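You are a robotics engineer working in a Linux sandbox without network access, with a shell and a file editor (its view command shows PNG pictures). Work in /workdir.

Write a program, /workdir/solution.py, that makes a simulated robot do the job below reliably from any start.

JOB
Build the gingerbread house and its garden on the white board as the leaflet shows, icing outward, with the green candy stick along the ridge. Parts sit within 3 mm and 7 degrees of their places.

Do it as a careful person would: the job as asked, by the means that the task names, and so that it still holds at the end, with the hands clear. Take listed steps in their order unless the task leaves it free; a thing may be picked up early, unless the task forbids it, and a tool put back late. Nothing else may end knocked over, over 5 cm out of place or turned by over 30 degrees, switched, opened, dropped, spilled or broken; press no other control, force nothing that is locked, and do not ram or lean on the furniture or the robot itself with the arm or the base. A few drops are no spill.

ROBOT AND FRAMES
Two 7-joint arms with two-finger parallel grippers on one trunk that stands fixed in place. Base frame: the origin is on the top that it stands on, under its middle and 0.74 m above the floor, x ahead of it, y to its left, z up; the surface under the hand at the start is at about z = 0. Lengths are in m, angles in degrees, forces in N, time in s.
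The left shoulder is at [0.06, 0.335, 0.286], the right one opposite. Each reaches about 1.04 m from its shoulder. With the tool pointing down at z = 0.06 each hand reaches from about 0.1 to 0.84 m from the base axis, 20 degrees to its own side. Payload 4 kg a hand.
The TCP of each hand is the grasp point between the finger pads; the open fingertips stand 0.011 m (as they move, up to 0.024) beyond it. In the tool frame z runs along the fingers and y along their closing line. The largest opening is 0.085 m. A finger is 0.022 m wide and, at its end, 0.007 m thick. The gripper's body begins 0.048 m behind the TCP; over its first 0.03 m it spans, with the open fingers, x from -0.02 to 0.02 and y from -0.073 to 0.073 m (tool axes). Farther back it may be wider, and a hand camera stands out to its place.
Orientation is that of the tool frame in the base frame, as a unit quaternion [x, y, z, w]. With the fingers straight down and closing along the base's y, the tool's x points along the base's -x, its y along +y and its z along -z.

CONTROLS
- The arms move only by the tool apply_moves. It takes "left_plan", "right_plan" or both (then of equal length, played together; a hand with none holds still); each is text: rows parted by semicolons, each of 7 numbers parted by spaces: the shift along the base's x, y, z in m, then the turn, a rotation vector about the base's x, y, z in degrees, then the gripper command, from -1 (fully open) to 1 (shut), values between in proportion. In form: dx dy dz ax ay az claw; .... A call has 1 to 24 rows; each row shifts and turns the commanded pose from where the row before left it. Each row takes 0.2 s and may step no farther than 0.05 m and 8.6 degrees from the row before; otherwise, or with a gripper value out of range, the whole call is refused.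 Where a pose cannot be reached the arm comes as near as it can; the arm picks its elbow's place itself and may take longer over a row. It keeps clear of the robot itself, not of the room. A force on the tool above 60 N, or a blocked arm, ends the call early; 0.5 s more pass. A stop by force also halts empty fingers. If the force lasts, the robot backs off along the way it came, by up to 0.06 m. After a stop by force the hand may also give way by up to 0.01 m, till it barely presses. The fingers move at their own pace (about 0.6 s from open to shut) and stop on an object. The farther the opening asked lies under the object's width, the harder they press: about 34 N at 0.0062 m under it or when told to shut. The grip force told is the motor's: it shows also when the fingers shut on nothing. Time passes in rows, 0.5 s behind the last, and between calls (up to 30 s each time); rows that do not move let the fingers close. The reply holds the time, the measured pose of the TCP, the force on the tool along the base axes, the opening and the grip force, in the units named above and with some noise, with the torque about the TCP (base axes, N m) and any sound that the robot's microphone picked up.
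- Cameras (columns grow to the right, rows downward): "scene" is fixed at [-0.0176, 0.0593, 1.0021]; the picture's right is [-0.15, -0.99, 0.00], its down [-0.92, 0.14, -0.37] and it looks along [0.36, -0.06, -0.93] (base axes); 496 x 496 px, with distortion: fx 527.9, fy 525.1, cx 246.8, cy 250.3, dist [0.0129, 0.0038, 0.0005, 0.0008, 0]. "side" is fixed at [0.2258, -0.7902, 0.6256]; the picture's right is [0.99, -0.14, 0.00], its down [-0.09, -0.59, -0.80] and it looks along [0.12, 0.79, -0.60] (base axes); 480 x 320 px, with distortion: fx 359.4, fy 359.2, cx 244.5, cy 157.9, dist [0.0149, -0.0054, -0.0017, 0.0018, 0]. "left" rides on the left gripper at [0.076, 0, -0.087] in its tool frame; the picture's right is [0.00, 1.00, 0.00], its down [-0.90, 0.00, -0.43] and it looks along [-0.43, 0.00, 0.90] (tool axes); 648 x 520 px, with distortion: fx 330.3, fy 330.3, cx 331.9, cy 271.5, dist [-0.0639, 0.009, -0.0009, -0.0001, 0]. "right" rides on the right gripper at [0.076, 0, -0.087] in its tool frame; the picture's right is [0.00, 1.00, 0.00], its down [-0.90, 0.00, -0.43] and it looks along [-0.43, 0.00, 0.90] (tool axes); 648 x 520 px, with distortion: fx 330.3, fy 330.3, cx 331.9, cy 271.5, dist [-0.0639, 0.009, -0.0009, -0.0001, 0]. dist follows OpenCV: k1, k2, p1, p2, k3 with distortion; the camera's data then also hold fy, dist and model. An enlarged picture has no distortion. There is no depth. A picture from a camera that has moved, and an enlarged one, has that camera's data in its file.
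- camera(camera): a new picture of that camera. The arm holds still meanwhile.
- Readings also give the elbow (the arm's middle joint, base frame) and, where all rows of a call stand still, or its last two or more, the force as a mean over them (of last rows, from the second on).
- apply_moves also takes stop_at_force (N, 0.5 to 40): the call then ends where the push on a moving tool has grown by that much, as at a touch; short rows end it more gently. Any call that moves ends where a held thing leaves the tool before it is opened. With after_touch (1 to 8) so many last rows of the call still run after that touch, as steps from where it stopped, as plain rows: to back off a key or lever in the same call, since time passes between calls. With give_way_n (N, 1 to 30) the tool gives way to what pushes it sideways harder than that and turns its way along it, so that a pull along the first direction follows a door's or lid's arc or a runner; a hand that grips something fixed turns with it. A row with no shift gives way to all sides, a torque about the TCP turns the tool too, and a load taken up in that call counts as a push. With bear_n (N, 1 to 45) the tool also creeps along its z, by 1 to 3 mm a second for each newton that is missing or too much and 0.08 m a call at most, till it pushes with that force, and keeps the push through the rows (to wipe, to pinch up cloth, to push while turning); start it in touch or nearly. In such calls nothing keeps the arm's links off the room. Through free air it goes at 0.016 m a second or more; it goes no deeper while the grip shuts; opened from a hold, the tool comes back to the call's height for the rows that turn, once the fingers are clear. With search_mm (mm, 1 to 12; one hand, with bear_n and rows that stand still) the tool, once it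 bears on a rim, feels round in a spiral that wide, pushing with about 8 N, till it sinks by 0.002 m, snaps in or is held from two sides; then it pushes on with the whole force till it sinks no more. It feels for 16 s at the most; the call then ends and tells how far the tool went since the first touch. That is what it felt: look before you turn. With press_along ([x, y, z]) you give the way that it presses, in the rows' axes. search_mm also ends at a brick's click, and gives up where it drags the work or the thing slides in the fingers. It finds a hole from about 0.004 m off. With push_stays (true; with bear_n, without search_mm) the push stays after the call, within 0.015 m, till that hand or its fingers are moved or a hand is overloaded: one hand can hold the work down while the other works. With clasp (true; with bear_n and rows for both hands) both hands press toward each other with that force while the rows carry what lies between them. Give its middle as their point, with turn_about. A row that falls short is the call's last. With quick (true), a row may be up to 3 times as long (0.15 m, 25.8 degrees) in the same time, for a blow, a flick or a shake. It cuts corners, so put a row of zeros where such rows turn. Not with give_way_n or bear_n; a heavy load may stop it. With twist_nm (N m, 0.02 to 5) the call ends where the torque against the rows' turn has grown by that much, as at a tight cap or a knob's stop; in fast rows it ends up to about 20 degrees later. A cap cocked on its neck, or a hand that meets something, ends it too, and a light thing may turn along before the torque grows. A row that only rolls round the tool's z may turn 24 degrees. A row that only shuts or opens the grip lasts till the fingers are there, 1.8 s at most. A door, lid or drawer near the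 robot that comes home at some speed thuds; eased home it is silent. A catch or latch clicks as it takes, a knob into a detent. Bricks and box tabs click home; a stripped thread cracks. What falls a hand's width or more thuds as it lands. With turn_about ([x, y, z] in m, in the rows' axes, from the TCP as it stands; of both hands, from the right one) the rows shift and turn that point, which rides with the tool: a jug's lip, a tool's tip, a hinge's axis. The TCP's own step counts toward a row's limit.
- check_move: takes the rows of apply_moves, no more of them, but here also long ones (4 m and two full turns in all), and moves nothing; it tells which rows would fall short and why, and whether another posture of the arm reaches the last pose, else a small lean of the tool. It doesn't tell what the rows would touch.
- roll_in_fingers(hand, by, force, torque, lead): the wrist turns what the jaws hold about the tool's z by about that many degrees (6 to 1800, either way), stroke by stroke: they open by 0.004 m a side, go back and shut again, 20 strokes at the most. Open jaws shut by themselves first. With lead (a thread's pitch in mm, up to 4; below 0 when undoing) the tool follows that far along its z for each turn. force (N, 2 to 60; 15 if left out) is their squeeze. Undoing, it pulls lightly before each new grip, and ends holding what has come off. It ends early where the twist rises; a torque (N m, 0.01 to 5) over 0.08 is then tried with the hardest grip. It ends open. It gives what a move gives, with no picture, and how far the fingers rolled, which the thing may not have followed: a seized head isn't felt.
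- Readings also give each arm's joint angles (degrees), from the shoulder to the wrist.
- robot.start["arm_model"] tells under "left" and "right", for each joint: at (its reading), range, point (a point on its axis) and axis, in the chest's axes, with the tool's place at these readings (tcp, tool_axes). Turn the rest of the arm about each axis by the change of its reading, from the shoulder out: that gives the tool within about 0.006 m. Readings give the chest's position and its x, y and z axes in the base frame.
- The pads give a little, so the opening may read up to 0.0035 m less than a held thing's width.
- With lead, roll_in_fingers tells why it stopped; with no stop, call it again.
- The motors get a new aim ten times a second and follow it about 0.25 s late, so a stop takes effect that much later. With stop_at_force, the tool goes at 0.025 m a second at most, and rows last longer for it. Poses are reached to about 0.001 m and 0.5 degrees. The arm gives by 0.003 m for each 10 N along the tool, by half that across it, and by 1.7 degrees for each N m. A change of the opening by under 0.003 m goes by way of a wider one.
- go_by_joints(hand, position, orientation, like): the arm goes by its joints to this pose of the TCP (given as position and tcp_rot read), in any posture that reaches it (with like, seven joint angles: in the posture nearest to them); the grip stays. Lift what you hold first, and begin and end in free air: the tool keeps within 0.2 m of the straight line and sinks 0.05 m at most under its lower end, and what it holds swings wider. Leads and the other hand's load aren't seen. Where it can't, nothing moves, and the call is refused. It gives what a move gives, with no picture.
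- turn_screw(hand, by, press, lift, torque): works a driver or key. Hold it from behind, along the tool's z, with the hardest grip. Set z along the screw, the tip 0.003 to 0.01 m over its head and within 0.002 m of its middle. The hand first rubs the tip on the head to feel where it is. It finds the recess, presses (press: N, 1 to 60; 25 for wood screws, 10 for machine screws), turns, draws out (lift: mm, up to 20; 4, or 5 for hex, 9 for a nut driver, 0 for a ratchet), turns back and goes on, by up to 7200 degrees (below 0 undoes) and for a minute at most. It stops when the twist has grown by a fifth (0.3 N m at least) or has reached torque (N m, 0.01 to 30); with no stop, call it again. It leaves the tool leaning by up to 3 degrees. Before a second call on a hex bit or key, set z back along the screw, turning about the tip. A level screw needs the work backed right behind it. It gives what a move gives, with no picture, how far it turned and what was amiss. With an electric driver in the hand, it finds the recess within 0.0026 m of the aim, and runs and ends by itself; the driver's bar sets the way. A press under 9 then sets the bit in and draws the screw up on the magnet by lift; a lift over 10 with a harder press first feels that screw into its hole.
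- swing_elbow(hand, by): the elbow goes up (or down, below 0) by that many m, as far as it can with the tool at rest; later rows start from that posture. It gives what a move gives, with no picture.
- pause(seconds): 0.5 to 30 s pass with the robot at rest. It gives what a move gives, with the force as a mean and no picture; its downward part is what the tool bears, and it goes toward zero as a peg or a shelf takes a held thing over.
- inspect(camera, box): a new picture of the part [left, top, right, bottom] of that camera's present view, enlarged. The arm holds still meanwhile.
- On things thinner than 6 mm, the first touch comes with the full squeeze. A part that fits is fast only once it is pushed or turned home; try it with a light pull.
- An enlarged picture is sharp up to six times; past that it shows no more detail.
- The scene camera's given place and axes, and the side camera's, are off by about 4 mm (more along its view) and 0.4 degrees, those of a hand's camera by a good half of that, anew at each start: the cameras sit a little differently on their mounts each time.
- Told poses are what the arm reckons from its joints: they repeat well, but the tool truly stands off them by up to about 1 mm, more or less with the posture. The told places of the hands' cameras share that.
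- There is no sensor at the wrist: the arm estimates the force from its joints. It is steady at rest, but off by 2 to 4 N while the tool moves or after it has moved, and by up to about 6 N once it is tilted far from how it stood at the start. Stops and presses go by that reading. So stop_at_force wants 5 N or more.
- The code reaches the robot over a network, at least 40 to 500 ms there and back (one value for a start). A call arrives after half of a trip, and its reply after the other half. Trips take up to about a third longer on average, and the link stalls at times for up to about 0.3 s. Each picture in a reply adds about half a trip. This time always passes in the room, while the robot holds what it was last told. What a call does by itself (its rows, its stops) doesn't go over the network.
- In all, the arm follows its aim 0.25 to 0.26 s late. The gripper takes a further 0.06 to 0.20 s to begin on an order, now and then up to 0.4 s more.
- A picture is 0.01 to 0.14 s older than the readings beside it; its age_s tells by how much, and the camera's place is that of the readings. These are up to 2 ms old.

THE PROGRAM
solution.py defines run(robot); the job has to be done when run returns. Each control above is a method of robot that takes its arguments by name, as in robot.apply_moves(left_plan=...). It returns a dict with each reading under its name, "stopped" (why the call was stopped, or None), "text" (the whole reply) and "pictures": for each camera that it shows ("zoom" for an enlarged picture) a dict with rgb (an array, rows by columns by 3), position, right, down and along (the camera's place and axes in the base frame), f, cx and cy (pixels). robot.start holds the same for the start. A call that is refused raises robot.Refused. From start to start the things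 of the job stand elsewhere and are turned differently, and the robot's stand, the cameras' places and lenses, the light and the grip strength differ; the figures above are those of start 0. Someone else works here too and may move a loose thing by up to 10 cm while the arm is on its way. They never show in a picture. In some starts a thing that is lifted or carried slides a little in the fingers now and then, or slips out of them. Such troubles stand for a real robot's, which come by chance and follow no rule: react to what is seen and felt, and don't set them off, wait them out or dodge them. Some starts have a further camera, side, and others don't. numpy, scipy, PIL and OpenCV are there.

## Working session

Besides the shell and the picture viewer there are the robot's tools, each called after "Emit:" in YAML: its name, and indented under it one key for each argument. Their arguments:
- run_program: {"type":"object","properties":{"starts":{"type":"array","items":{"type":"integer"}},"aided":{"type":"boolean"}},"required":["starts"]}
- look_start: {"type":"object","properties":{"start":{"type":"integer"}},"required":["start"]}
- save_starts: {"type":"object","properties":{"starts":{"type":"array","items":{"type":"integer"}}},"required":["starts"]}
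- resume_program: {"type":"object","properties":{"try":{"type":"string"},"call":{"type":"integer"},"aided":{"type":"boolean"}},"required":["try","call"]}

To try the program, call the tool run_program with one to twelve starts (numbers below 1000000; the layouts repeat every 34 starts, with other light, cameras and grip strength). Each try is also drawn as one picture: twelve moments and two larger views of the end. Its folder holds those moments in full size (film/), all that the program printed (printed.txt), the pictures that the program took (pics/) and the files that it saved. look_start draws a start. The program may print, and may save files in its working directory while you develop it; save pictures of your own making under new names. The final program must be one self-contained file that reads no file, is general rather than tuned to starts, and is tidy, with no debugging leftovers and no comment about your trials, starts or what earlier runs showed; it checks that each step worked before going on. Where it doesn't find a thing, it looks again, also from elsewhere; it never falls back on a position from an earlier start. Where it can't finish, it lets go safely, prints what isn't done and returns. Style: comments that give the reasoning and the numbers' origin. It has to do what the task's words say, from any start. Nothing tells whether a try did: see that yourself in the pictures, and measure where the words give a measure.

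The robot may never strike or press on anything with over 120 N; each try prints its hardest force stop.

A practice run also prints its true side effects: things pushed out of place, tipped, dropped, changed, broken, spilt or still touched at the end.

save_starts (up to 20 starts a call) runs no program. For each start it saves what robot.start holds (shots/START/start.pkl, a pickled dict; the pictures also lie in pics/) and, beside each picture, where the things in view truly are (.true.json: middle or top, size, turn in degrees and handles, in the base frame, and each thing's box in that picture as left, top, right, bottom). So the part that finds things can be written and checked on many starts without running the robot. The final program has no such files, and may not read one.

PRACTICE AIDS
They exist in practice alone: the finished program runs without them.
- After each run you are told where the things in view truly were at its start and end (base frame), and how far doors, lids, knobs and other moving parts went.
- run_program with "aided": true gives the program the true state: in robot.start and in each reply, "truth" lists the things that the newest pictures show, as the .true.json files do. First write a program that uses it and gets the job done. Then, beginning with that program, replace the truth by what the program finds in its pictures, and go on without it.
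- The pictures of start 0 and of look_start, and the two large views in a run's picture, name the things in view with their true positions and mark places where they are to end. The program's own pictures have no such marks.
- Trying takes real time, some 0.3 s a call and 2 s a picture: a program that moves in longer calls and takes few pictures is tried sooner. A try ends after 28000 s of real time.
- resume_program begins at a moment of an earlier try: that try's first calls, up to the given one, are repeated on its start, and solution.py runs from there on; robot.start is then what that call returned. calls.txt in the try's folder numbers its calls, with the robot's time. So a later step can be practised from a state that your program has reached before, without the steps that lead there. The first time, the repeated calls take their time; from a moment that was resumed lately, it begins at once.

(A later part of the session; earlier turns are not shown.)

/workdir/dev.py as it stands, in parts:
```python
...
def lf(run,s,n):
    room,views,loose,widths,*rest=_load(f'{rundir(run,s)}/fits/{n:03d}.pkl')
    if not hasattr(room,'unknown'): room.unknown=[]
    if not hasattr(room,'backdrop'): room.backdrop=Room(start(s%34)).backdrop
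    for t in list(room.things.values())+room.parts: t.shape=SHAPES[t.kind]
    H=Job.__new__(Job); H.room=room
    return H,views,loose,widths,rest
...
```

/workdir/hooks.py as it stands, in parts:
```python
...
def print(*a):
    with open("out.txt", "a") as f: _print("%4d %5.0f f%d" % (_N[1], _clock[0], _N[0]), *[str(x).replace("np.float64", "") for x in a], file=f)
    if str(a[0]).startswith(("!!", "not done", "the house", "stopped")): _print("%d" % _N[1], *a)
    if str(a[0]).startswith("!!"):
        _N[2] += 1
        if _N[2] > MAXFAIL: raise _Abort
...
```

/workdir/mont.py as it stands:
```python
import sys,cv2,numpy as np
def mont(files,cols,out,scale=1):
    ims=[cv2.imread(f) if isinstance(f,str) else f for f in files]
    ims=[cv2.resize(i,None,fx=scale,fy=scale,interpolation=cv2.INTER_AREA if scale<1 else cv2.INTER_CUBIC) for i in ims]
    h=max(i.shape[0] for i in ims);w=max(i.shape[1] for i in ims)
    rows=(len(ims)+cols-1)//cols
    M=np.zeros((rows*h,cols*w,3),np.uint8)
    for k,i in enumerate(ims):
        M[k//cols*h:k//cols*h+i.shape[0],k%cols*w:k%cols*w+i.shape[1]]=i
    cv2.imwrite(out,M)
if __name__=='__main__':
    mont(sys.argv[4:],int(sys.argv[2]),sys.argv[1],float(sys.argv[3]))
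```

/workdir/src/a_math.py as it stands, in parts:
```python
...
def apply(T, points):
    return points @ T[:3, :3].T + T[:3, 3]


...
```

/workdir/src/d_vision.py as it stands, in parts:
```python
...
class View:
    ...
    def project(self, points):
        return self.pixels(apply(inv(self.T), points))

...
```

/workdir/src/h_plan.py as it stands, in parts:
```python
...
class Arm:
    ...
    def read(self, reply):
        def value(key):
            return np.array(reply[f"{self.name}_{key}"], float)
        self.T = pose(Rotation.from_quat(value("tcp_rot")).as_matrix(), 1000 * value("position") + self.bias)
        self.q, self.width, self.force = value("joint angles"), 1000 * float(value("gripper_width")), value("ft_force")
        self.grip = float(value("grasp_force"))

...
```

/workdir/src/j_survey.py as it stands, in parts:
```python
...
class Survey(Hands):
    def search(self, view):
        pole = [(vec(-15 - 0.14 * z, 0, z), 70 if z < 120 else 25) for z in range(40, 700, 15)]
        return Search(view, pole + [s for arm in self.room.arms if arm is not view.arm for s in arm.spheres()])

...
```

Emit:
run_program:
  starts: [100,101,102,103,104,105,106,107]

```text
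start 100: the program ran to its end; ended at 642 s after 341 calls; force stops 0; side effects: gh roof1 is still touched; picture: runs/029_start100/film.png
truly, at the start (base frame, m): slotted house board middle [0.4, 0.14, 0.01], turned -12.0 degrees; gingerbread side wall middle [0.154, 0.392, 0.047], turned -92.0 degrees; gingerbread door gable middle [0.246, 0.389, 0.064], turned -92.0 degrees; gingerbread roof middle [0.338, 0.386, 0.056], turned -92.0 degrees; gingerbread fence middle [0.154, -0.131, 0.034], turned -88.0 degrees; candy cane middle [0.187, -0.205, 0.044], turned 2.0 degrees; gingerbread side wall middle [0.2, 0.39, 0.047], turned -92.0 degrees; gingerbread window gable middle [0.292, 0.387, 0.064], turned -92.0 degrees; gingerbread roof middle [0.384, 0.384, 0.056], turned -92.0 degrees; gingerbread fence middle [0.2, -0.13, 0.034], turned -88.0 degrees; candy cane middle [0.247, -0.203, 0.044], turned 2.0 degrees; gingerbread door piece middle [0.108, -0.132, 0.04], turned -88.0 degrees; tabbed tree half middle [0.246, -0.128, 0.048], turned -88.0 degrees; pointed tree half middle [0.292, -0.127, 0.051], turned -88.0 degrees; lollipop middle [0.155, 0.091, 0.008], turned -86.0 degrees; candy stick middle [0.295, -0.202, 0.069], turned 2.0 degrees
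truly, at the end (base frame, m): slotted house board middle [0.4, 0.14, 0.01], turned -12.0 degrees; gingerbread side wall middle [0.419, 0.162, 0.045], turned 78.0 degrees; gingerbread door gable middle [0.371, 0.126, 0.073], turned -11.0 degrees; gingerbread roof middle [0.346, 0.177, 0.096], turned -102.0 degrees; gingerbread fence middle [0.154, -0.131, 0.034], turned -88.0 degrees; candy cane middle [0.187, -0.205, 0.044], turned 2.0 degrees; gingerbread side wall middle [0.341, 0.178, 0.045], turned -102.0 degrees; gingerbread window gable middle [0.389, 0.214, 0.073], turned 169.0 degrees; gingerbread roof middle [0.447, 0.163, 0.105], turned 88.0 degrees; gingerbread fence middle [0.2, -0.13, 0.034], turned -88.0 degrees; candy cane middle [0.247, -0.203, 0.044], turned 2.0 degrees; gingerbread door piece middle [0.369, 0.117, 0.038], turned -11.0 degrees; tabbed tree half middle [0.494, 0.16, 0.049], turned -12.0 degrees; pointed tree half middle [0.495, 0.16, 0.062], turned -102.0 degrees; lollipop middle [0.155, 0.091, 0.008], turned -86.0 degrees; candy stick middle [0.295, -0.202, 0.069], turned 2.0 degrees
47 !! left wall: it didn't go in
121 !! door gable: it has slid in the fingers
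151 !! door: it has slid in the fingers
164 !! door: it didn't go in
193 !! door: it has slid in the fingers
285 !! right roof: it has slid in the fingers
294 !! right roof: it has slid in the fingers
341 !! right roof: the board isn't where it was
ABORT

start 101: the program ran to its end; ended at 278 s after 140 calls; force stops 0; side effects: gh door is still touched; picture: runs/029_start101/film.png
truly, at the start (base frame, m): slotted house board middle [0.29, -0.002, 0.01], turned 177.0 degrees; gingerbread side wall middle [0.196, 0.239, 0.047], turned -95.0 degrees; gingerbread door gable middle [0.288, 0.231, 0.064], turned -95.0 degrees; gingerbread roof middle [0.38, 0.223, 0.056], turned -95.0 degrees; gingerbread fence middle [0.266, -0.181, 0.034], turned -92.0 degrees; candy cane middle [0.295, -0.257, 0.044], turned -2.0 degrees; gingerbread side wall middle [0.242, 0.235, 0.047], turned -95.0 degrees; gingerbread window gable middle [0.334, 0.227, 0.064], turned -95.0 degrees; gingerbread roof middle [0.426, 0.22, 0.056], turned -95.0 degrees; gingerbread fence middle [0.312, -0.183, 0.034], turned -92.0 degrees; candy cane middle [0.355, -0.259, 0.044], turned -2.0 degrees; gingerbread door piece middle [0.22, -0.18, 0.04], turned -92.0 degrees; tabbed tree half middle [0.357, -0.184, 0.048], turned -92.0 degrees; pointed tree half middle [0.403, -0.185, 0.051], turned -92.0 degrees; lollipop middle [0.03, -0.119, 0.008], turned -79.0 degrees; candy stick middle [0.402, -0.26, 0.069], turned -2.0 degrees
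truly, at the end (base frame, m): slotted house board middle [0.29, -0.002, 0.01], turned 177.0 degrees; gingerbread side wall middle [0.273, -0.027, 0.045], turned -92.0 degrees; gingerbread door gable middle [0.315, 0.016, 0.073], turned 178.0 degrees; gingerbread roof middle [0.38, 0.223, 0.056], turned -95.0 degrees; gingerbread fence middle [0.266, -0.181, 0.034], turned -92.0 degrees; candy cane middle [0.295, -0.257, 0.044], turned -2.0 degrees; gingerbread side wall middle [0.353, -0.03, 0.045], turned 87.0 degrees; gingerbread window gable middle [0.311, -0.073, 0.073], turned -3.0 degrees; gingerbread roof middle [0.426, 0.22, 0.056], turned -95.0 degrees; gingerbread fence middle [0.312, -0.183, 0.034], turned -92.0 degrees; candy cane middle [0.355, -0.259, 0.044], turned -2.0 degrees; gingerbread door piece middle [0.014, 0.602, 0.418], turned -170.0 degrees; tabbed tree half middle [0.357, -0.184, 0.048], turned -92.0 degrees; pointed tree half middle [0.403, -0.185, 0.051], turned -92.0 degrees; lollipop middle [0.03, -0.119, 0.008], turned -79.0 degrees; candy stick middle [0.402, -0.26, 0.069], turned -2.0 degrees
133 !! door: it slipped out of the fingers
140 !! door: it can't be found
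140 not done: door, tabbed tree half, pointed tree half, left roof, right roof, candy stick, left fence, right fence, left cane, right cane, lollipop

start 102: the program ran to its end; ended at 716 s after 412 calls; force stops 0; side effects: gh cane1 is still touched; picture: runs/029_start102/film.png
truly, at the start (base frame, m): slotted house board middle [0.398, 0.039, 0.01], turned 89.0 degrees; gingerbread side wall middle [0.268, 0.268, 0.047], turned -89.0 degrees; gingerbread door gable middle [0.36, 0.269, 0.064], turned -89.0 degrees; gingerbread roof middle [0.452, 0.27, 0.056], turned -89.0 degrees; gingerbread fence middle [0.244, -0.178, 0.034], turned -99.0 degrees; candy cane middle [0.263, -0.257, 0.044], turned -9.0 degrees; gingerbread side wall middle [0.314, 0.268, 0.047], turned -89.0 degrees; gingerbread window gable middle [0.406, 0.27, 0.064], turned -89.0 degrees; gingerbread roof middle [0.498, 0.271, 0.056], turned -89.0 degrees; gingerbread fence middle [0.289, -0.185, 0.034], turned -99.0 degrees; candy cane middle [0.322, -0.266, 0.044], turned -9.0 degrees; gingerbread door piece middle [0.198, -0.171, 0.04], turned -99.0 degrees; tabbed tree half middle [0.335, -0.192, 0.048], turned -99.0 degrees; pointed tree half middle [0.38, -0.199, 0.051], turned -99.0 degrees; lollipop middle [0.347, -0.374, 0.008], turned -66.0 degrees; candy stick middle [0.369, -0.274, 0.069], turned -9.0 degrees
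truly, at the end (base frame, m): slotted house board middle [0.398, 0.039, 0.01], turned 89.0 degrees; gingerbread side wall middle [0.374, 0.055, 0.045], turned 179.0 degrees; gingerbread door gable middle [0.418, 0.014, 0.073], turned 89.0 degrees; gingerbread roof middle [0.373, -0.02, 0.096], turned -1.0 degrees; gingerbread fence middle [0.479, -0.042, 0.032], turned -91.0 degrees; candy cane middle [0.263, -0.257, 0.044], turned -9.0 degrees; gingerbread side wall middle [0.372, -0.025, 0.045], turned -1.0 degrees; gingerbread window gable middle [0.328, 0.015, 0.073], turned -91.0 degrees; gingerbread roof middle [0.374, 0.05, 0.096], turned 179.0 degrees; gingerbread fence middle [0.481, 0.066, 0.032], turned -91.0 degrees; candy cane middle [0.461, -0.028, 0.082], turned -88.0 degrees; gingerbread door piece middle [0.428, 0.014, 0.038], turned 89.0 degrees; tabbed tree half middle [0.365, 0.125, 0.046], turned -91.0 degrees; pointed tree half middle [0.365, 0.125, 0.06], turned -1.0 degrees; lollipop middle [0.347, -0.374, 0.008], turned -66.0 degrees; candy stick middle [0.374, 0.015, 0.132], turned 89.0 degrees
132 !! door: it didn't go in
146 !! door: it didn't go in
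164 !! door: it didn't go in
344 !! left cane: it didn't go in
361 !! left cane: it didn't go in
378 !! left cane: it didn't go in
396 !! left cane: it didn't go in
412 !! left cane: it didn't go in
ABORT

start 103: the program ran to its end; ended at 691 s after 385 calls; force stops 0; side effects: gh roof1 is still touched; picture: runs/029_start103/film.png
truly, at the start (base frame, m): slotted house board middle [0.216, -0.02, 0.01], turned 105.0 degrees; gingerbread side wall middle [0.228, 0.229, 0.047], turned -91.0 degrees; gingerbread door gable middle [0.32, 0.228, 0.064], turned -91.0 degrees; gingerbread roof middle [0.412, 0.227, 0.056], turned -91.0 degrees; gingerbread fence middle [0.245, -0.324, 0.034], turned -93.0 degrees; candy cane middle [0.273, -0.4, 0.044], turned -3.0 degrees; gingerbread side wall middle [0.274, 0.229, 0.047], turned -91.0 degrees; gingerbread window gable middle [0.366, 0.228, 0.064], turned -91.0 degrees; gingerbread roof middle [0.458, 0.227, 0.056], turned -91.0 degrees; gingerbread fence middle [0.291, -0.326, 0.034], turned -93.0 degrees; candy cane middle [0.332, -0.404, 0.044], turned -3.0 degrees; gingerbread door piece middle [0.199, -0.321, 0.04], turned -93.0 degrees; tabbed tree half middle [0.337, -0.329, 0.048], turned -93.0 degrees; pointed tree half middle [0.383, -0.332, 0.051], turned -93.0 degrees; lollipop middle [0.427, -0.103, 0.008], turned -52.0 degrees; candy stick middle [0.38, -0.407, 0.069], turned -3.0 degrees
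truly, at the end (base frame, m): slotted house board middle [0.216, -0.02, 0.01], turned 105.0 degrees; gingerbread side wall middle [0.191, 0.013, 0.055], turned -165.0 degrees; gingerbread door gable middle [0.244, -0.014, 0.082], turned 105.0 degrees; gingerbread roof middle [0.21, -0.059, 0.105], turned 15.0 degrees; gingerbread fence middle [0.245, -0.324, 0.034], turned -93.0 degrees; candy cane middle [0.273, -0.4, 0.044], turned -3.0 degrees; gingerbread side wall middle [0.211, -0.064, 0.055], turned 15.0 degrees; gingerbread window gable middle [0.158, -0.037, 0.082], turned -75.0 degrees; gingerbread roof middle [0.181, 0.009, 0.182], turned -159.0 degrees; gingerbread fence middle [0.291, -0.326, 0.034], turned -93.0 degrees; candy cane middle [0.332, -0.404, 0.044], turned -3.0 degrees; gingerbread door piece middle [0.276, -0.024, 0.024], turned 117.0 degrees; tabbed tree half middle [0.16, 0.054, 0.046], turned 105.0 degrees; pointed tree half middle [0.16, 0.054, 0.06], turned -165.0 degrees; lollipop middle [0.427, -0.103, 0.008], turned -52.0 degrees; candy stick middle [0.38, -0.407, 0.069], turned -3.0 degrees
171 !! door: it has slid in the fingers
324 !! right roof: it didn't go in
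378 !! right roof: the board isn't where it was
380 !! right roof: no free way for the left arm
CRASH ll_held(arm, view, 1.6):
           ~~~~~~~~~~~~~~~^^^^^^^^^^^^^^^^
  File "solution.py", line 1923, in still_held
    part, before, candy = arm.load, arm.load.local, arm.load.kind in LYING
                                    ^^^^^^^^^^^^^^
AttributeError: 'NoneType' object has no attribute 'local'

start 104: the program ran to its end; ended at 561 s after 271 calls; force stops 0; side effects: none; picture: runs/029_start104/film.png
truly, at the start (base frame, m): slotted house board middle [0.287, 0.049, 0.01], turned 117.0 degrees; gingerbread side wall middle [0.192, 0.409, 0.047], turned -114.0 degrees; gingerbread door gable middle [0.275, 0.371, 0.064], turned -114.0 degrees; gingerbread roof middle [0.359, 0.333, 0.056], turned -114.0 degrees; gingerbread fence middle [0.241, -0.185, 0.034], turned -90.0 degrees; candy cane middle [0.272, -0.26, 0.044], turned 0.0 degrees; gingerbread side wall middle [0.233, 0.39, 0.047], turned -114.0 degrees; gingerbread window gable middle [0.317, 0.352, 0.064], turned -114.0 degrees; gingerbread roof middle [0.401, 0.314, 0.056], turned -114.0 degrees; gingerbread fence middle [0.287, -0.185, 0.034], turned -90.0 degrees; candy cane middle [0.332, -0.26, 0.044], turned 0.0 degrees; gingerbread door piece middle [0.195, -0.185, 0.04], turned -90.0 degrees; tabbed tree half middle [0.333, -0.185, 0.048], turned -90.0 degrees; pointed tree half middle [0.379, -0.185, 0.051], turned -90.0 degrees; lollipop middle [0.326, -0.35, 0.008], turned 145.0 degrees; candy stick middle [0.38, -0.26, 0.069], turned 0.0 degrees
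truly, at the end (base frame, m): slotted house board middle [0.287, 0.049, 0.01], turned 117.0 degrees; gingerbread side wall middle [0.258, 0.051, 0.045], turned -153.0 degrees; gingerbread door gable middle [0.316, 0.035, 0.073], turned 117.0 degrees; gingerbread roof middle [0.397, 0.2, 0.025], turned 1.0 degrees; gingerbread fence middle [0.241, -0.185, 0.034], turned -90.0 degrees; candy cane middle [0.272, -0.26, 0.044], turned 0.0 degrees; gingerbread side wall middle [0.294, -0.021, 0.045], turned 27.0 degrees; gingerbread window gable middle [0.236, -0.006, 0.073], turned -63.0 degrees; gingerbread roof middle [0.261, 0.046, 0.096], turned -153.0 degrees; gingerbread fence middle [0.287, -0.185, 0.034], turned -90.0 degrees; candy cane middle [0.332, -0.26, 0.044], turned 0.0 degrees; gingerbread door piece middle [0.325, 0.04, 0.038], turned 117.0 degrees; tabbed tree half middle [0.217, 0.109, 0.046], turned -63.0 degrees; pointed tree half middle [0.217, 0.109, 0.06], turned 27.0 degrees; lollipop middle [0.326, -0.35, 0.008], turned 145.0 degrees; candy stick middle [0.38, -0.26, 0.069], turned 0.0 degrees
224 !! left roof: it has slid in the fingers
250 !! left roof: it has slid in the fingers
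260 !! left roof: it slipped out of the fingers
268 !! left roof: it can't be found
271 not done: left roof, candy stick, left fence, right fence, left cane, right cane, lollipop

start 105: the program ran to its end; ended at 298 s after 147 calls; force stops 0; side effects: gh door is still touched; picture: runs/029_start105/film.png
truly, at the start (base frame, m): slotted house board middle [0.35, 0.149, 0.01], turned -16.0 degrees; gingerbread side wall middle [0.26, 0.397, 0.047], turned -92.0 degrees; gingerbread door gable middle [0.352, 0.393, 0.064], turned -92.0 degrees; gingerbread roof middle [0.444, 0.39, 0.056], turned -92.0 degrees; gingerbread fence middle [0.209, -0.118, 0.034], turned -100.0 degrees; candy cane middle [0.227, -0.197, 0.044], turned -10.0 degrees; gingerbread side wall middle [0.306, 0.395, 0.047], turned -92.0 degrees; gingerbread window gable middle [0.398, 0.391, 0.064], turned -92.0 degrees; gingerbread roof middle [0.49, 0.388, 0.056], turned -92.0 degrees; gingerbread fence middle [0.254, -0.126, 0.034], turned -100.0 degrees; candy cane middle [0.286, -0.207, 0.044], turned -10.0 degrees; gingerbread door piece middle [0.163, -0.11, 0.04], turned -100.0 degrees; tabbed tree half middle [0.299, -0.134, 0.048], turned -100.0 degrees; pointed tree half middle [0.345, -0.141, 0.051], turned -100.0 degrees; lollipop middle [0.072, 0.131, 0.008], turned 62.0 degrees; candy stick middle [0.333, -0.215, 0.069], turned -10.0 degrees
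truly, at the end (base frame, m): slotted house board middle [0.35, 0.149, 0.01], turned -16.0 degrees; gingerbread side wall middle [0.295, 0.191, 0.045], turned -106.0 degrees; gingerbread door gable middle [0.321, 0.136, 0.073], turned -16.0 degrees; gingerbread roof middle [0.444, 0.39, 0.056], turned -92.0 degrees; gingerbread fence middle [0.209, -0.118, 0.034], turned -100.0 degrees; candy cane middle [0.227, -0.197, 0.044], turned -10.0 degrees; gingerbread side wall middle [0.372, 0.168, 0.045], turned 74.0 degrees; gingerbread window gable middle [0.345, 0.223, 0.073], turned 164.0 degrees; gingerbread roof middle [0.49, 0.388, 0.056], turned -92.0 degrees; gingerbread fence middle [0.254, -0.126, 0.034], turned -100.0 degrees; candy cane middle [0.286, -0.207, 0.044], turned -10.0 degrees; gingerbread door piece middle [0.014, 0.607, 0.413], turned -170.0 degrees; tabbed tree half middle [0.299, -0.134, 0.048], turned -100.0 degrees; pointed tree half middle [0.345, -0.141, 0.051], turned -100.0 degrees; lollipop middle [0.072, 0.131, 0.008], turned 62.0 degrees; candy stick middle [0.333, -0.215, 0.069], turned -10.0 degrees
139 !! door: it slipped out of the fingers
147 !! door: it can't be found
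147 not done: door, tabbed tree half, pointed tree half, left roof, right roof, candy stick, left fence, right fence, left cane, right cane, lollipop

start 106: the program ran to its end; ended at 389 s after 185 calls; force stops 0; side effects: gh door broken; picture: runs/029_start106/film.png
truly, at the start (base frame, m): slotted house board middle [0.37, -0.134, 0.01], turned -100.0 degrees; gingerbread side wall middle [0.146, 0.135, 0.047], turned -83.0 degrees; gingerbread door gable middle [0.237, 0.146, 0.064], turned -83.0 degrees; gingerbread roof middle [0.328, 0.158, 0.056], turned -83.0 degrees; gingerbread fence middle [0.2, -0.369, 0.034], turned -85.0 degrees; candy cane middle [0.238, -0.44, 0.044], turned 6.0 degrees; gingerbread side wall middle [0.191, 0.141, 0.047], turned -83.0 degrees; gingerbread window gable middle [0.283, 0.152, 0.064], turned -83.0 degrees; gingerbread roof middle [0.374, 0.163, 0.056], turned -83.0 degrees; gingerbread fence middle [0.245, -0.364, 0.034], turned -85.0 degrees; candy cane middle [0.298, -0.435, 0.044], turned 6.0 degrees; gingerbread door piece middle [0.154, -0.373, 0.04], turned -85.0 degrees; tabbed tree half middle [0.291, -0.36, 0.048], turned -85.0 degrees; pointed tree half middle [0.337, -0.356, 0.051], turned -85.0 degrees; lollipop middle [0.157, -0.208, 0.008], turned -130.0 degrees; candy stick middle [0.345, -0.43, 0.069], turned 5.0 degrees
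truly, at the end (base frame, m): slotted house board middle [0.37, -0.134, 0.01], turned -100.0 degrees; gingerbread side wall middle [0.392, -0.153, 0.045], turned -10.0 degrees; gingerbread door gable middle [0.355, -0.106, 0.073], turned -100.0 degrees; gingerbread roof middle [0.328, 0.158, 0.056], turned -83.0 degrees; gingerbread fence middle [0.2, -0.369, 0.034], turned -84.0 degrees; candy cane middle [0.238, -0.44, 0.044], turned 6.0 degrees; gingerbread side wall middle [0.406, -0.075, 0.045], turned 170.0 degrees; gingerbread window gable middle [0.444, -0.122, 0.073], turned 80.0 degrees; gingerbread roof middle [0.374, 0.163, 0.056], turned -83.0 degrees; gingerbread fence middle [0.245, -0.364, 0.034], turned -84.0 degrees; candy cane middle [0.298, -0.435, 0.044], turned 6.0 degrees; gingerbread door piece middle [0.236, 0.149, 0.039], turned -83.0 degrees; tabbed tree half middle [0.291, -0.36, 0.048], turned -84.0 degrees; pointed tree half middle [0.337, -0.356, 0.051], turned -84.0 degrees; lollipop middle [0.157, -0.208, 0.008], turned -130.0 degrees; candy stick middle [0.345, -0.43, 0.069], turned 6.0 degrees
133 !! door: the fingers closed to 28.1 mm
178 !! door: it isn't where it was
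185 !! door: it can't be found
185 not done: door, tabbed tree half, pointed tree half, left roof, right roof, candy stick, left fence, right fence, left cane, right cane, lollipop

start 107: the program ran to its end; ended at 379 s after 168 calls; force stops 0; side effects: none; picture: runs/029_start107/film.png
truly, at the start (base frame, m): slotted house board middle [0.363, -0.102, 0.01], turned -80.0 degrees; gingerbread side wall middle [0.175, 0.15, 0.047], turned -83.0 degrees; gingerbread door gable middle [0.266, 0.161, 0.064], turned -83.0 degrees; gingerbread roof middle [0.358, 0.172, 0.056], turned -83.0 degrees; gingerbread fence middle [0.3, -0.348, 0.034], turned -89.0 degrees; candy cane middle [0.332, -0.423, 0.044], turned 1.0 degrees; gingerbread side wall middle [0.221, 0.156, 0.047], turned -83.0 degrees; gingerbread window gable middle [0.312, 0.167, 0.064], turned -83.0 degrees; gingerbread roof middle [0.403, 0.178, 0.056], turned -83.0 degrees; gingerbread fence middle [0.346, -0.347, 0.034], turned -89.0 degrees; candy cane middle [0.392, -0.422, 0.044], turned 1.0 degrees; gingerbread door piece middle [0.254, -0.349, 0.04], turned -89.0 degrees; tabbed tree half middle [0.392, -0.347, 0.048], turned -89.0 degrees; pointed tree half middle [0.437, -0.346, 0.051], turned -89.0 degrees; lollipop middle [0.085, -0.426, 0.008], turned 126.0 degrees; candy stick middle [0.44, -0.421, 0.069], turned 1.0 degrees
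truly, at the end (base frame, m): slotted house board middle [0.363, -0.102, 0.01], turned -80.0 degrees; gingerbread side wall middle [0.377, -0.033, 0.045], turned -171.0 degrees; gingerbread door gable middle [0.339, -0.08, 0.073], turned -81.0 degrees; gingerbread roof middle [0.358, 0.172, 0.056], turned -83.0 degrees; gingerbread fence middle [0.3, -0.348, 0.034], turned -89.0 degrees; candy cane middle [0.332, -0.423, 0.044], turned 1.0 degrees; gingerbread side wall middle [0.39, -0.112, 0.045], turned 9.0 degrees; gingerbread window gable middle [0.427, -0.065, 0.073], turned 100.0 degrees; gingerbread roof middle [0.403, 0.178, 0.056], turned -83.0 degrees; gingerbread fence middle [0.346, -0.347, 0.034], turned -89.0 degrees; candy cane middle [0.392, -0.422, 0.044], turned 1.0 degrees; gingerbread door piece middle [0.235, 0.162, 0.026], turned 84.0 degrees; tabbed tree half middle [0.392, -0.347, 0.048], turned -89.0 degrees; pointed tree half middle [0.437, -0.346, 0.051], turned -89.0 degrees; lollipop middle [0.085, -0.426, 0.008], turned 126.0 degrees; candy stick middle [0.44, -0.421, 0.069], turned 1.0 degrees
161 !! door: it slipped out of the fingers
168 !! door: it can't be found
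168 not done: door, tabbed tree half, pointed tree half, left roof, right roof, candy stick, left fence, right fence, left cane, right cane, lollipop
```

```bash
cd /workdir; grep -h " grip " runs/029_start*/out.txt | awk '{printf "%s:%s/%s  ", $5,$6,$7} END{print ""}' | fold -w 220; for s in 106 101 107; do echo == $s; awk '/plan door [0-9]/{f=1} f{print; n++} n>42{exit}' runs/029_start$s/out.txt | grep -v "refit \(board\|small\|large\)\| over " | cut -c1-170; done
```

```text
6.6:6.7/3.1  6.6:6.4/23.5  6.6:6.7/3.8  6.6:6.7/5.2  32:30.7/6.5  32:30.7/10.4  6.6:6.7/4.3  6.6:6.7/4.0  6.6:6.7/3.3  6.6:6.7/3.8  6.6:6.7/4.1  6.6:6.7/4.2  6.6:6.8/3.1  6.6:6.8/3.8  6.6:6.8/4.7  6.6:6.4/24.7  32:30.8/6
.2  6.6:6.7/4.0  6.6:6.7/5.9  6.6:6.7/3.1  6.6:6.7/6.1  32:30.7/4.7  32:30.7/6.8  6.6:6.7/1.0  6.6:6.7/3.6  6.6:6.7/4.9  6.6:6.7/5.0  6.6:6.7/5.9  11:10.7/26.6  6.6:6.7/0.1  6.6:6.7/3.2  6.6:6.7/5.0  30.4:30.0/22.0  6.6:
6.6/2.6  6.6:6.6/3.8  6.6:6.6/4.2  6.6:6.6/5.8  6.6:6.6/5.6  32:31.2/4.4  32:30.8/6.4  32:31.2/4.6  32:30.8/6.6  6.6:6.6/0.3  6.6:6.6/2.5  6.6:5.9/29.5  6.6:6.6/2.4  6.6:6.6/3.6  6.6:6.6/4.5  6.6:6.6/4.5  6.6:6.6/4.7  6.
6:6.7/3.6  6.6:6.7/4.4  6.6:6.7/2.3  6.6:6.7/3.7  6.6:6.7/5.2  32:30.9/6.6  6.6:6.7/2.4  6.6:6.7/3.9  6.6:6.7/4.0  6.6:6.7/4.2  6.6:6.7/4.0  6.6:6.8/5.1  6.6:6.8/2.3  6.6:6.8/3.6  6.6:6.8/4.6  6.6:7.3/0.3  6.6:6.8/3.1  3
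2:30.4/13.1  6.6:6.8/3.0  6.6:6.8/4.5  6.6:6.1/29.1  6.6:6.8/3.1  32:32.8/1.3  32:28.8/0.2  32:28.4/2.0  32:28.1/0.5  6.6:6.8/3.1  6.6:6.7/2.3  6.6:6.7/3.3  6.6:6.7/4.3  6.6:6.5/23.1  6.6:6.7/3.1  6.6:6.7/0.9  6.6:6.7/2.
9  32:30.7/5.8  
== 106
 112   216 f39 plan door 5.1 [('leave', 'left', 'a slot of the large rack'), ('take', 'right', 'a slot of the large rack'), ('leave', 'right', 'door')] 32 [ 0.   -0.26 -0
 122   245 f41   refit door 0.95 135 [ 0.1 -0.1 -0.  -0.7  0.   0. ]
 124   251 f41  at [-0.6  0.1 -0.4  0.1  0.2  0.1]
 125   252 f41  grip 32 32.8 1.3
 127   255 f41  grip 32 28.8 0.2
 129   257 f41  grip 32 28.4 2.0
 131   260 f41  grip 32 28.1 0.5
 133   264 f41 !! door: the fingers closed to 28.1 mm
 139   280 f41 plan door 6.8 [('leave', 'right', 'a slot of the large rack'), ('take', 'right', 'a slot of the large rack'), ('leave', 'right', 'door')] 6.6 [-0.71  0.   
 144   296 f43   refit door 0.46 127 [ 0.  -0.3  0.   1.3 -0.  -0.3]
 146   300 f43  at [ 0.4  0.2  0.4 -0.   0.   0.4]
 147   302 f43  grip 6.6 6.8 3.1
 153   318 f45   refit door 0.92 48 [-0.4 -0.  -0.2  0.   0.  -0. ]
 153   318 f45  held 0.92 0.4 0.0 False
 156   322 f45   line [ 0.  -0.6 -1.   0.1  0.1  0.2]
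 157   324 f45  in -0.4 [-0.1 -0.8  0.4 -0.3  0.1  0.2]
 158   324 f46   refit door 0.89 51 [ 0.7 -0.   0.5  0.   0.2 -0. ]
 158   324 f46  held 0.89 0.7 0.2 False
 161   328 f48   refit door 0.56 115 [ 0.  -0.4  0.   1.   0.  -0.2]
 168   346 f50   refit door 0.66 252 [-3.9 -0.8 -1.4 -0.  -1.5 -3.6]
 168   346 f51   refit door 0.38 208 [-2.3 -2.  -3.5 -3.   9.8  2.2]
 168   346 f52   refit door 0.54 294 [-1.6  0.8  2.6  2.4  1.6  2.1]
 174   365 f54   refit door 0.62 367 [-2.6 -1.3 -1.  -0.6 -4.5 -2.7]
 174   365 f55   refit door 0.44 438 [-2.1  0.9 -2.1  1.2  6.8  1.9]
 174   365 f56   refit door 0.43 481 [-1.   0.7  2.6  2.3  0.5  2. ]
 174   365 f56  verify 3 [-4.  -1.1 -1.1 -0.6 -4.5 -2.7]
 174   365 f56 plan door 1.6 [('leave', 'right', 'door')] 32 [ 0.    0.34 -0.94] [ 0. -6. 20.]
 178   370 f58   refit door 0.45 137 [-3.3  0.8 -0.2  0.   0.7  0.2]
 178   370 f58 !! door: it isn't where it was
== 101
 111   210 f39 plan door 2.0 [('leave', 'left', 'door')] 32 [ 0.    0.34 -0.94] [ 0. -6. 20.]
 120   235 f41   refit door 0.62 94 [-0.   0.1 -0.   0.9 -0.   0. ]
 122   240 f41  at [-0.7 -0.  -0.1  0.1 -0.2  0.4]
 123   241 f41  grip 32 30.8 6.2
 129   258 f43   refit door 0.91 43 [ 0.6 -0.8 -0.2  1.5  1.9 -0.7]
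 129   258 f43  held 0.91 0.5 2.6 False
 132   262 f43   line [-0.   0.4 -0.5 -0.  -0.   0.3]
 133   264 f43 !! door: it slipped out of the fingers
 140   274 f44 !! door: it can't be found
 140   274 f44 not done: door, tabbed tree half, pointed tree half, left roof, right roof, candy stick, left fence, right fence, left cane, right cane, lollipop
 140   274 f44 real 441 cpu 25
== 107
 109   230 f38 plan door 3.6 [('leave', 'left', 'a slot of the large rack'), ('take', 'left', 'a slot of the large rack'), ('leave', 'left', 'door')] 6.6 [ 0.26  0.   -0.
 118   257 f40   refit door 0.73 102 [ 0.   0.1 -0.   0.5  0.  -0.1]
 120   263 f40  at [-0.1  0.7  0.4 -0.5 -0.1  0.1]
 121   264 f40  grip 6.6 6.7 0.9
 123   267 f40  grip 6.6 6.7 2.9
 128   280 f42   refit door 0.96 63 [ 0.2 -0.   0.5  0.  -0.7 -0. ]
 128   280 f42  held 0.96 0.8 0.7 False
 131   285 f42   line [-0.6  0.1  0.5 -0.1  0.1 -0.3]
 132   287 f42  in -0.3 [ 0.1 -0.1  0.3 -0.1  0.1  0.2]
 133   287 f43   refit door 0.77 68 [ 1.2 -0.1  0.4  0.   0.5 -0. ]
 133   287 f43  held 0.77 1.0 0.5 False
 136   291 f45   refit door 0.61 105 [ 0.1 -0.1  0.   0.4  0.   0. ]
 139   298 f47   refit door 0.76 233 [ 1.9  1.  -0.7  1.1 -3.8  3.5]
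 139   298 f48   refit door 0.74 236 [ -1.7  -0.6 -10.2  -1.3   3.9   4.2]
 139   298 f49   refit door 0.59 267 [-0.6  0.7  1.  -0.  -9.9 -0.4]
 146   320 f51   refit door 0.81 383 [-1.3 -0.7 -1.7 -0.1  1.3  1.3]
 146   320 f52   refit door 0.44 401 [-1.  -0.8 -3.1 -1.1  3.4  1.3]
 146   320 f53   refit door 0.44 441 [  0.2   1.    0.9   0.5 -12.1  -0.3]
 146   320 f53  verify 3 [-0.9 -0.7 -1.7 -0.1  1.3  1.3]
 146   320 f53 plan door 1.4 [('leave', 'left', 'door')] 32 [ 0.    0.34 -0.94] [ 0. -6. 20.]
 155   349 f55   refit door 0.58 94 [ 0.1 -0.4  0.   2.1  0.   0.1]
 157   355 f55  at [ 1.2  0.8  0.  -0.5  0.   0. ]
 158   356 f55  grip 32 30.7 5.8
 161   361 f55 !! door: it slipped out of the fingers
 168   374 f56 !! door: it can't be found
 168   374 f56 not done: door, tabbed tree half, pointed tree half, left roof, right roof, candy stick, left fence, right fence, left cane, right cane, lollipop
 168   374 f56 real 538 cpu 28
```

```bash
cd /workdir; cat lg.py; cat > gw.py <<'E'
import sys,re,glob
run,s,a,b=map(int,sys.argv[1:5])
t=open(glob.glob(f'runs/{run:03d}_start{s}')[0]+'/log.txt').read()
for m in re.finditer(r'^(\d+) (\w+) (.*)\n -> ((?:.|\n)*?)(?=^\d+ \w+ \{|\Z)',t,re.M):
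    n=int(m[1])
    if a<=n<=b and m[2]=='apply_moves':
        h='left' if 'left_plan' in m[3] else 'right'; c=float(re.search(r"(-?[\d.]+)(;|')",m[3].split(':',1)[1][2:])[1])
        g=lambda k:re.search(h+'_'+k+r': (.*)',m[4])[1]
        print(n,h,'asked %.1f'%(85*(1-c)/2),'w',g('gripper_width'),'F',g('grasp_force'),g('position'),g('ft_force'),*re.findall(r'stopped[^;]*|sound.*',m[4]))
E
python gw.py 29 106 123 132; python gw.py 29 101 122 134;  python gw.py 29 105 128 140; python gw.py 29 107 157 162; python gw.py 29 102 120 134
```

```text
import sys,re,glob
def calls(run,s):
    t=open(f'/workdir/runs/{run:03d}_start{s}/log.txt').read()
    out={}
    for m in re.finditer(r'^(\d+) (\w+) (\{.*?)\n -> (.*?)(?=^\d+ \w+ \{|\Z)',t,re.S|re.M):
        out[int(m[1])]=(m[2],m[3],m[4])
    return out
if __name__=='__main__':
    c=calls(int(sys.argv[1]),int(sys.argv[2])); pat=sys.argv[3]
    for a in sys.argv[4:]:
        lo,_,hi=a.partition('-')
        for n in range(int(lo),int(hi or lo)+1):
            k,args,text=c[n]
            print(n,k,' | '.join(l.replace('left_','l ').replace('right_','r ') for l in text.splitlines() if re.search(pat,l) or not re.match(r'(left|right|chest|clock)',l)))
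123 left asked 43.0 w 0.0428 F 0.0 [0.1613, -0.3727, 0.069] [-1.9, 0.4, -1.6]
124 left asked 43.0 w 0.0428 F 0.0 [0.1599, -0.3728, 0.0633] [-0.3, 0.4, -1.0]
125 left asked 29.4 w 0.0328 F 1.3 [0.159, -0.3721, 0.0631] [-0.7, -0.4, -1.1]
126 left asked 42.8 w 0.0428 F 0.0 [0.1594, -0.3724, 0.0633] [-0.4, 0.1, -0.9]
127 left asked 28.7 w 0.0288 F 0.2 [0.1593, -0.3724, 0.0633] [-0.4, 0.1, -0.9]
128 left asked 42.8 w 0.0428 F 0.1 [0.1593, -0.3724, 0.0633] [-0.7, 0.5, -0.9]
129 left asked 28.0 w 0.0284 F 2.0 [0.1593, -0.3724, 0.0633] [-1.0, 0.2, -1.0]
130 left asked 42.8 w 0.0432 F 0.1 [0.1593, -0.3724, 0.0633] [-1.1, 0.4, -0.6]
131 left asked 27.3 w 0.0281 F 0.5 [0.1593, -0.3723, 0.0634] [-1.6, 0.3, -1.0] stopped in row 1 (left hand): the held thing left the tool
132 left asked 43.0 w 0.0428 F 0.0 [0.1593, -0.3723, 0.0633] [-1.3, 0.0, -0.6]
122 left asked 43.0 w 0.0428 F 0.0 [0.2064, -0.179, 0.0647] [-1.0, 0.4, 1.3]
123 left asked 29.4 w 0.0308 F 6.2 [0.2063, -0.179, 0.065] [-0.8, 0.8, 1.1]
124 left asked 29.4 w 0.0308 F 6.5 [0.2056, -0.1792, 0.0977] [-1.7, -0.1, 0.9]
126 left asked 29.4 w 0.0308 F 6.1 [0.3519, 0.0389, 0.2111] [-2.3, -2.2, -0.1]
127 left asked 29.4 w 0.0308 F 6.8 [0.305, 0.1426, 0.1102] [0.5, 1.2, 0.0]
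128 left asked 29.4 w 0.0308 F 7.2 [0.3135, 0.0394, 0.0928] [-0.5, 0.0, 0.3]
130 left asked 29.4 w 0.0308 F 6.4 [0.3162, 0.0384, 0.0808] [-0.4, 1.4, 0.5]
131 left asked 29.4 w 0.0308 F 5.9 [0.3164, 0.0388, 0.078] [-0.4, 1.8, -0.4]
132 left asked 29.4 w 0.0308 F 7.0 [0.3161, 0.0381, 0.0746] [-1.1, 2.0, 0.9]
133 left asked 29.4 w 0.0312 F 4.1 [0.3165, 0.0384, 0.061] [-0.4, 1.3, -0.2] stopped in row 6 (left hand): the held thing left the tool
128 left asked 12.6 w 0.0127 F 0.1 [0.3208, 0.1376, 0.1187] [-1.0, 0.1, 0.2]
129 left asked 12.6 w 0.0127 F 0.0 [0.3208, 0.1371, 0.1788] [-1.5, 0.0, -3.4]
132 left asked 12.6 w 0.0127 F 0.0 [0.1778, -0.0736, 0.1234] [0.8, 1.2, -0.5]
133 left asked 12.6 w 0.0127 F 0.0 [0.1283, -0.1059, 0.122] [-0.1, 1.3, -1.8]
134 left asked 43.0 w 0.0429 F 0.0 [0.1286, -0.1058, 0.1223] [0.4, -0.6, -1.7]
136 left asked 43.0 w 0.0429 F 0.0 [0.1499, -0.1071, 0.0706] [-0.1, -0.4, 0.1]
137 left asked 43.0 w 0.0429 F 0.0 [0.1513, -0.1084, 0.0655] [-0.5, 0.1, 0.7]
138 left asked 29.4 w 0.0304 F 13.1 [0.1515, -0.1079, 0.0657] [-0.9, 0.7, 0.9]
139 left asked 29.4 w 0.0291 F 0.6 [0.1519, -0.1087, 0.0745] [0.2, -0.7, -0.6] stopped in row 4 (left hand): the held thing left the tool
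157 left asked 43.0 w 0.0428 F 0.0 [0.2772, 0.1615, 0.0648] [-1.5, -0.9, -0.5]
158 left asked 29.4 w 0.0307 F 5.8 [0.2777, 0.162, 0.065] [-1.5, 0.9, -0.7]
159 left asked 29.4 w 0.0307 F 5.9 [0.2781, 0.1616, 0.0979] [-0.9, 0.6, -0.6]
161 left asked 29.4 w 0.0295 F 0.0 [0.2933, 0.1419, 0.1018] [-1.8, -0.6, -0.1] stopped in row 7 (left hand): the held thing left the tool
120 left asked 43.7 w 0.0437 F 0.1 [0.1837, -0.168, 0.0643] [-1.1, -1.7, 1.2]
121 left asked 28.7 w 0.0307 F 6.8 [0.1837, -0.168, 0.0643] [-1.0, -1.7, 1.3]
122 left asked 28.7 w 0.0307 F 6.8 [0.1835, -0.1689, 0.0976] [-0.5, -0.7, -0.5]
124 left asked 28.7 w 0.0307 F 7.3 [0.3725, -0.0452, 0.1684] [-0.9, -0.3, 0.4]
125 left asked 28.7 w 0.0307 F 6.7 [0.4418, 0.0144, 0.0927] [-0.1, -0.4, 0.5]
127 left asked 28.7 w 0.0307 F 6.1 [0.4424, 0.0134, 0.0804] [-0.8, -0.4, 1.2]
128 left asked 28.7 w 0.0307 F 7.1 [0.4421, 0.0135, 0.0768] [-1.0, -0.4, 1.1]
129 left asked 28.7 w 0.0307 F 6.8 [0.443, 0.0128, 0.0731] [-1.3, -0.4, 0.9]
130 left asked 28.7 w 0.0307 F 7.3 [0.4425, 0.0127, 0.0623] [-1.2, 0.2, 3.8]
132 left asked 28.7 w 0.0307 F 7.0 [0.4427, 0.0135, 0.0912] [-2.1, -0.5, -0.8]
134 left asked 28.7 w 0.0307 F 7.3 [0.4478, 0.1908, 0.3944] [-0.9, -2.4, 0.2]
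```

```bash
cd /workdir; export OMP_NUM_THREADS=1; python - <<'E'
from dev import *
ims=[]
for s,n in ((106,41),(106,43),(106,45),(106,58),(101,43),(102,44)):
    H,views,loose,widths,rest=lf(29,s,n); v=views[0]; p=loose[0][0]
    if p.kind!='door': p=[q for q in H.room.parts if q.kind=='door'][0]
    c=v.project(apply(p.T,p.shape.middle)).astype(int); r=110
    im=cv2.getRectSubPix(v.rgb[:,:,::-1].astype(np.uint8),(2*r,2*r),(float(c[0]),float(c[1])))
    ims.append(cv2.resize(im,(480,480),interpolation=cv2.INTER_CUBIC))
cv2.imwrite('v1.png',np.vstack([np.hstack(ims[:3]),np.hstack(ims[3:6])]))
E
cat runs/029_start106/printed.txt | tail -5; ls runs/029_start106; grep -i "sound" runs/029_start106/log.txt | head
```

```text
133 !! door: the fingers closed to 28.1 mm
178 !! door: it isn't where it was
185 !! door: it can't be found
185 not done: door, tabbed tree half, pointed tree half, left roof, right roof, candy stick, left fence, right fence, left cane, right cane, lollipop
calls.txt
film
film.png
fits
log.txt
out.txt
pics
printed.txt
solution.py
state
```

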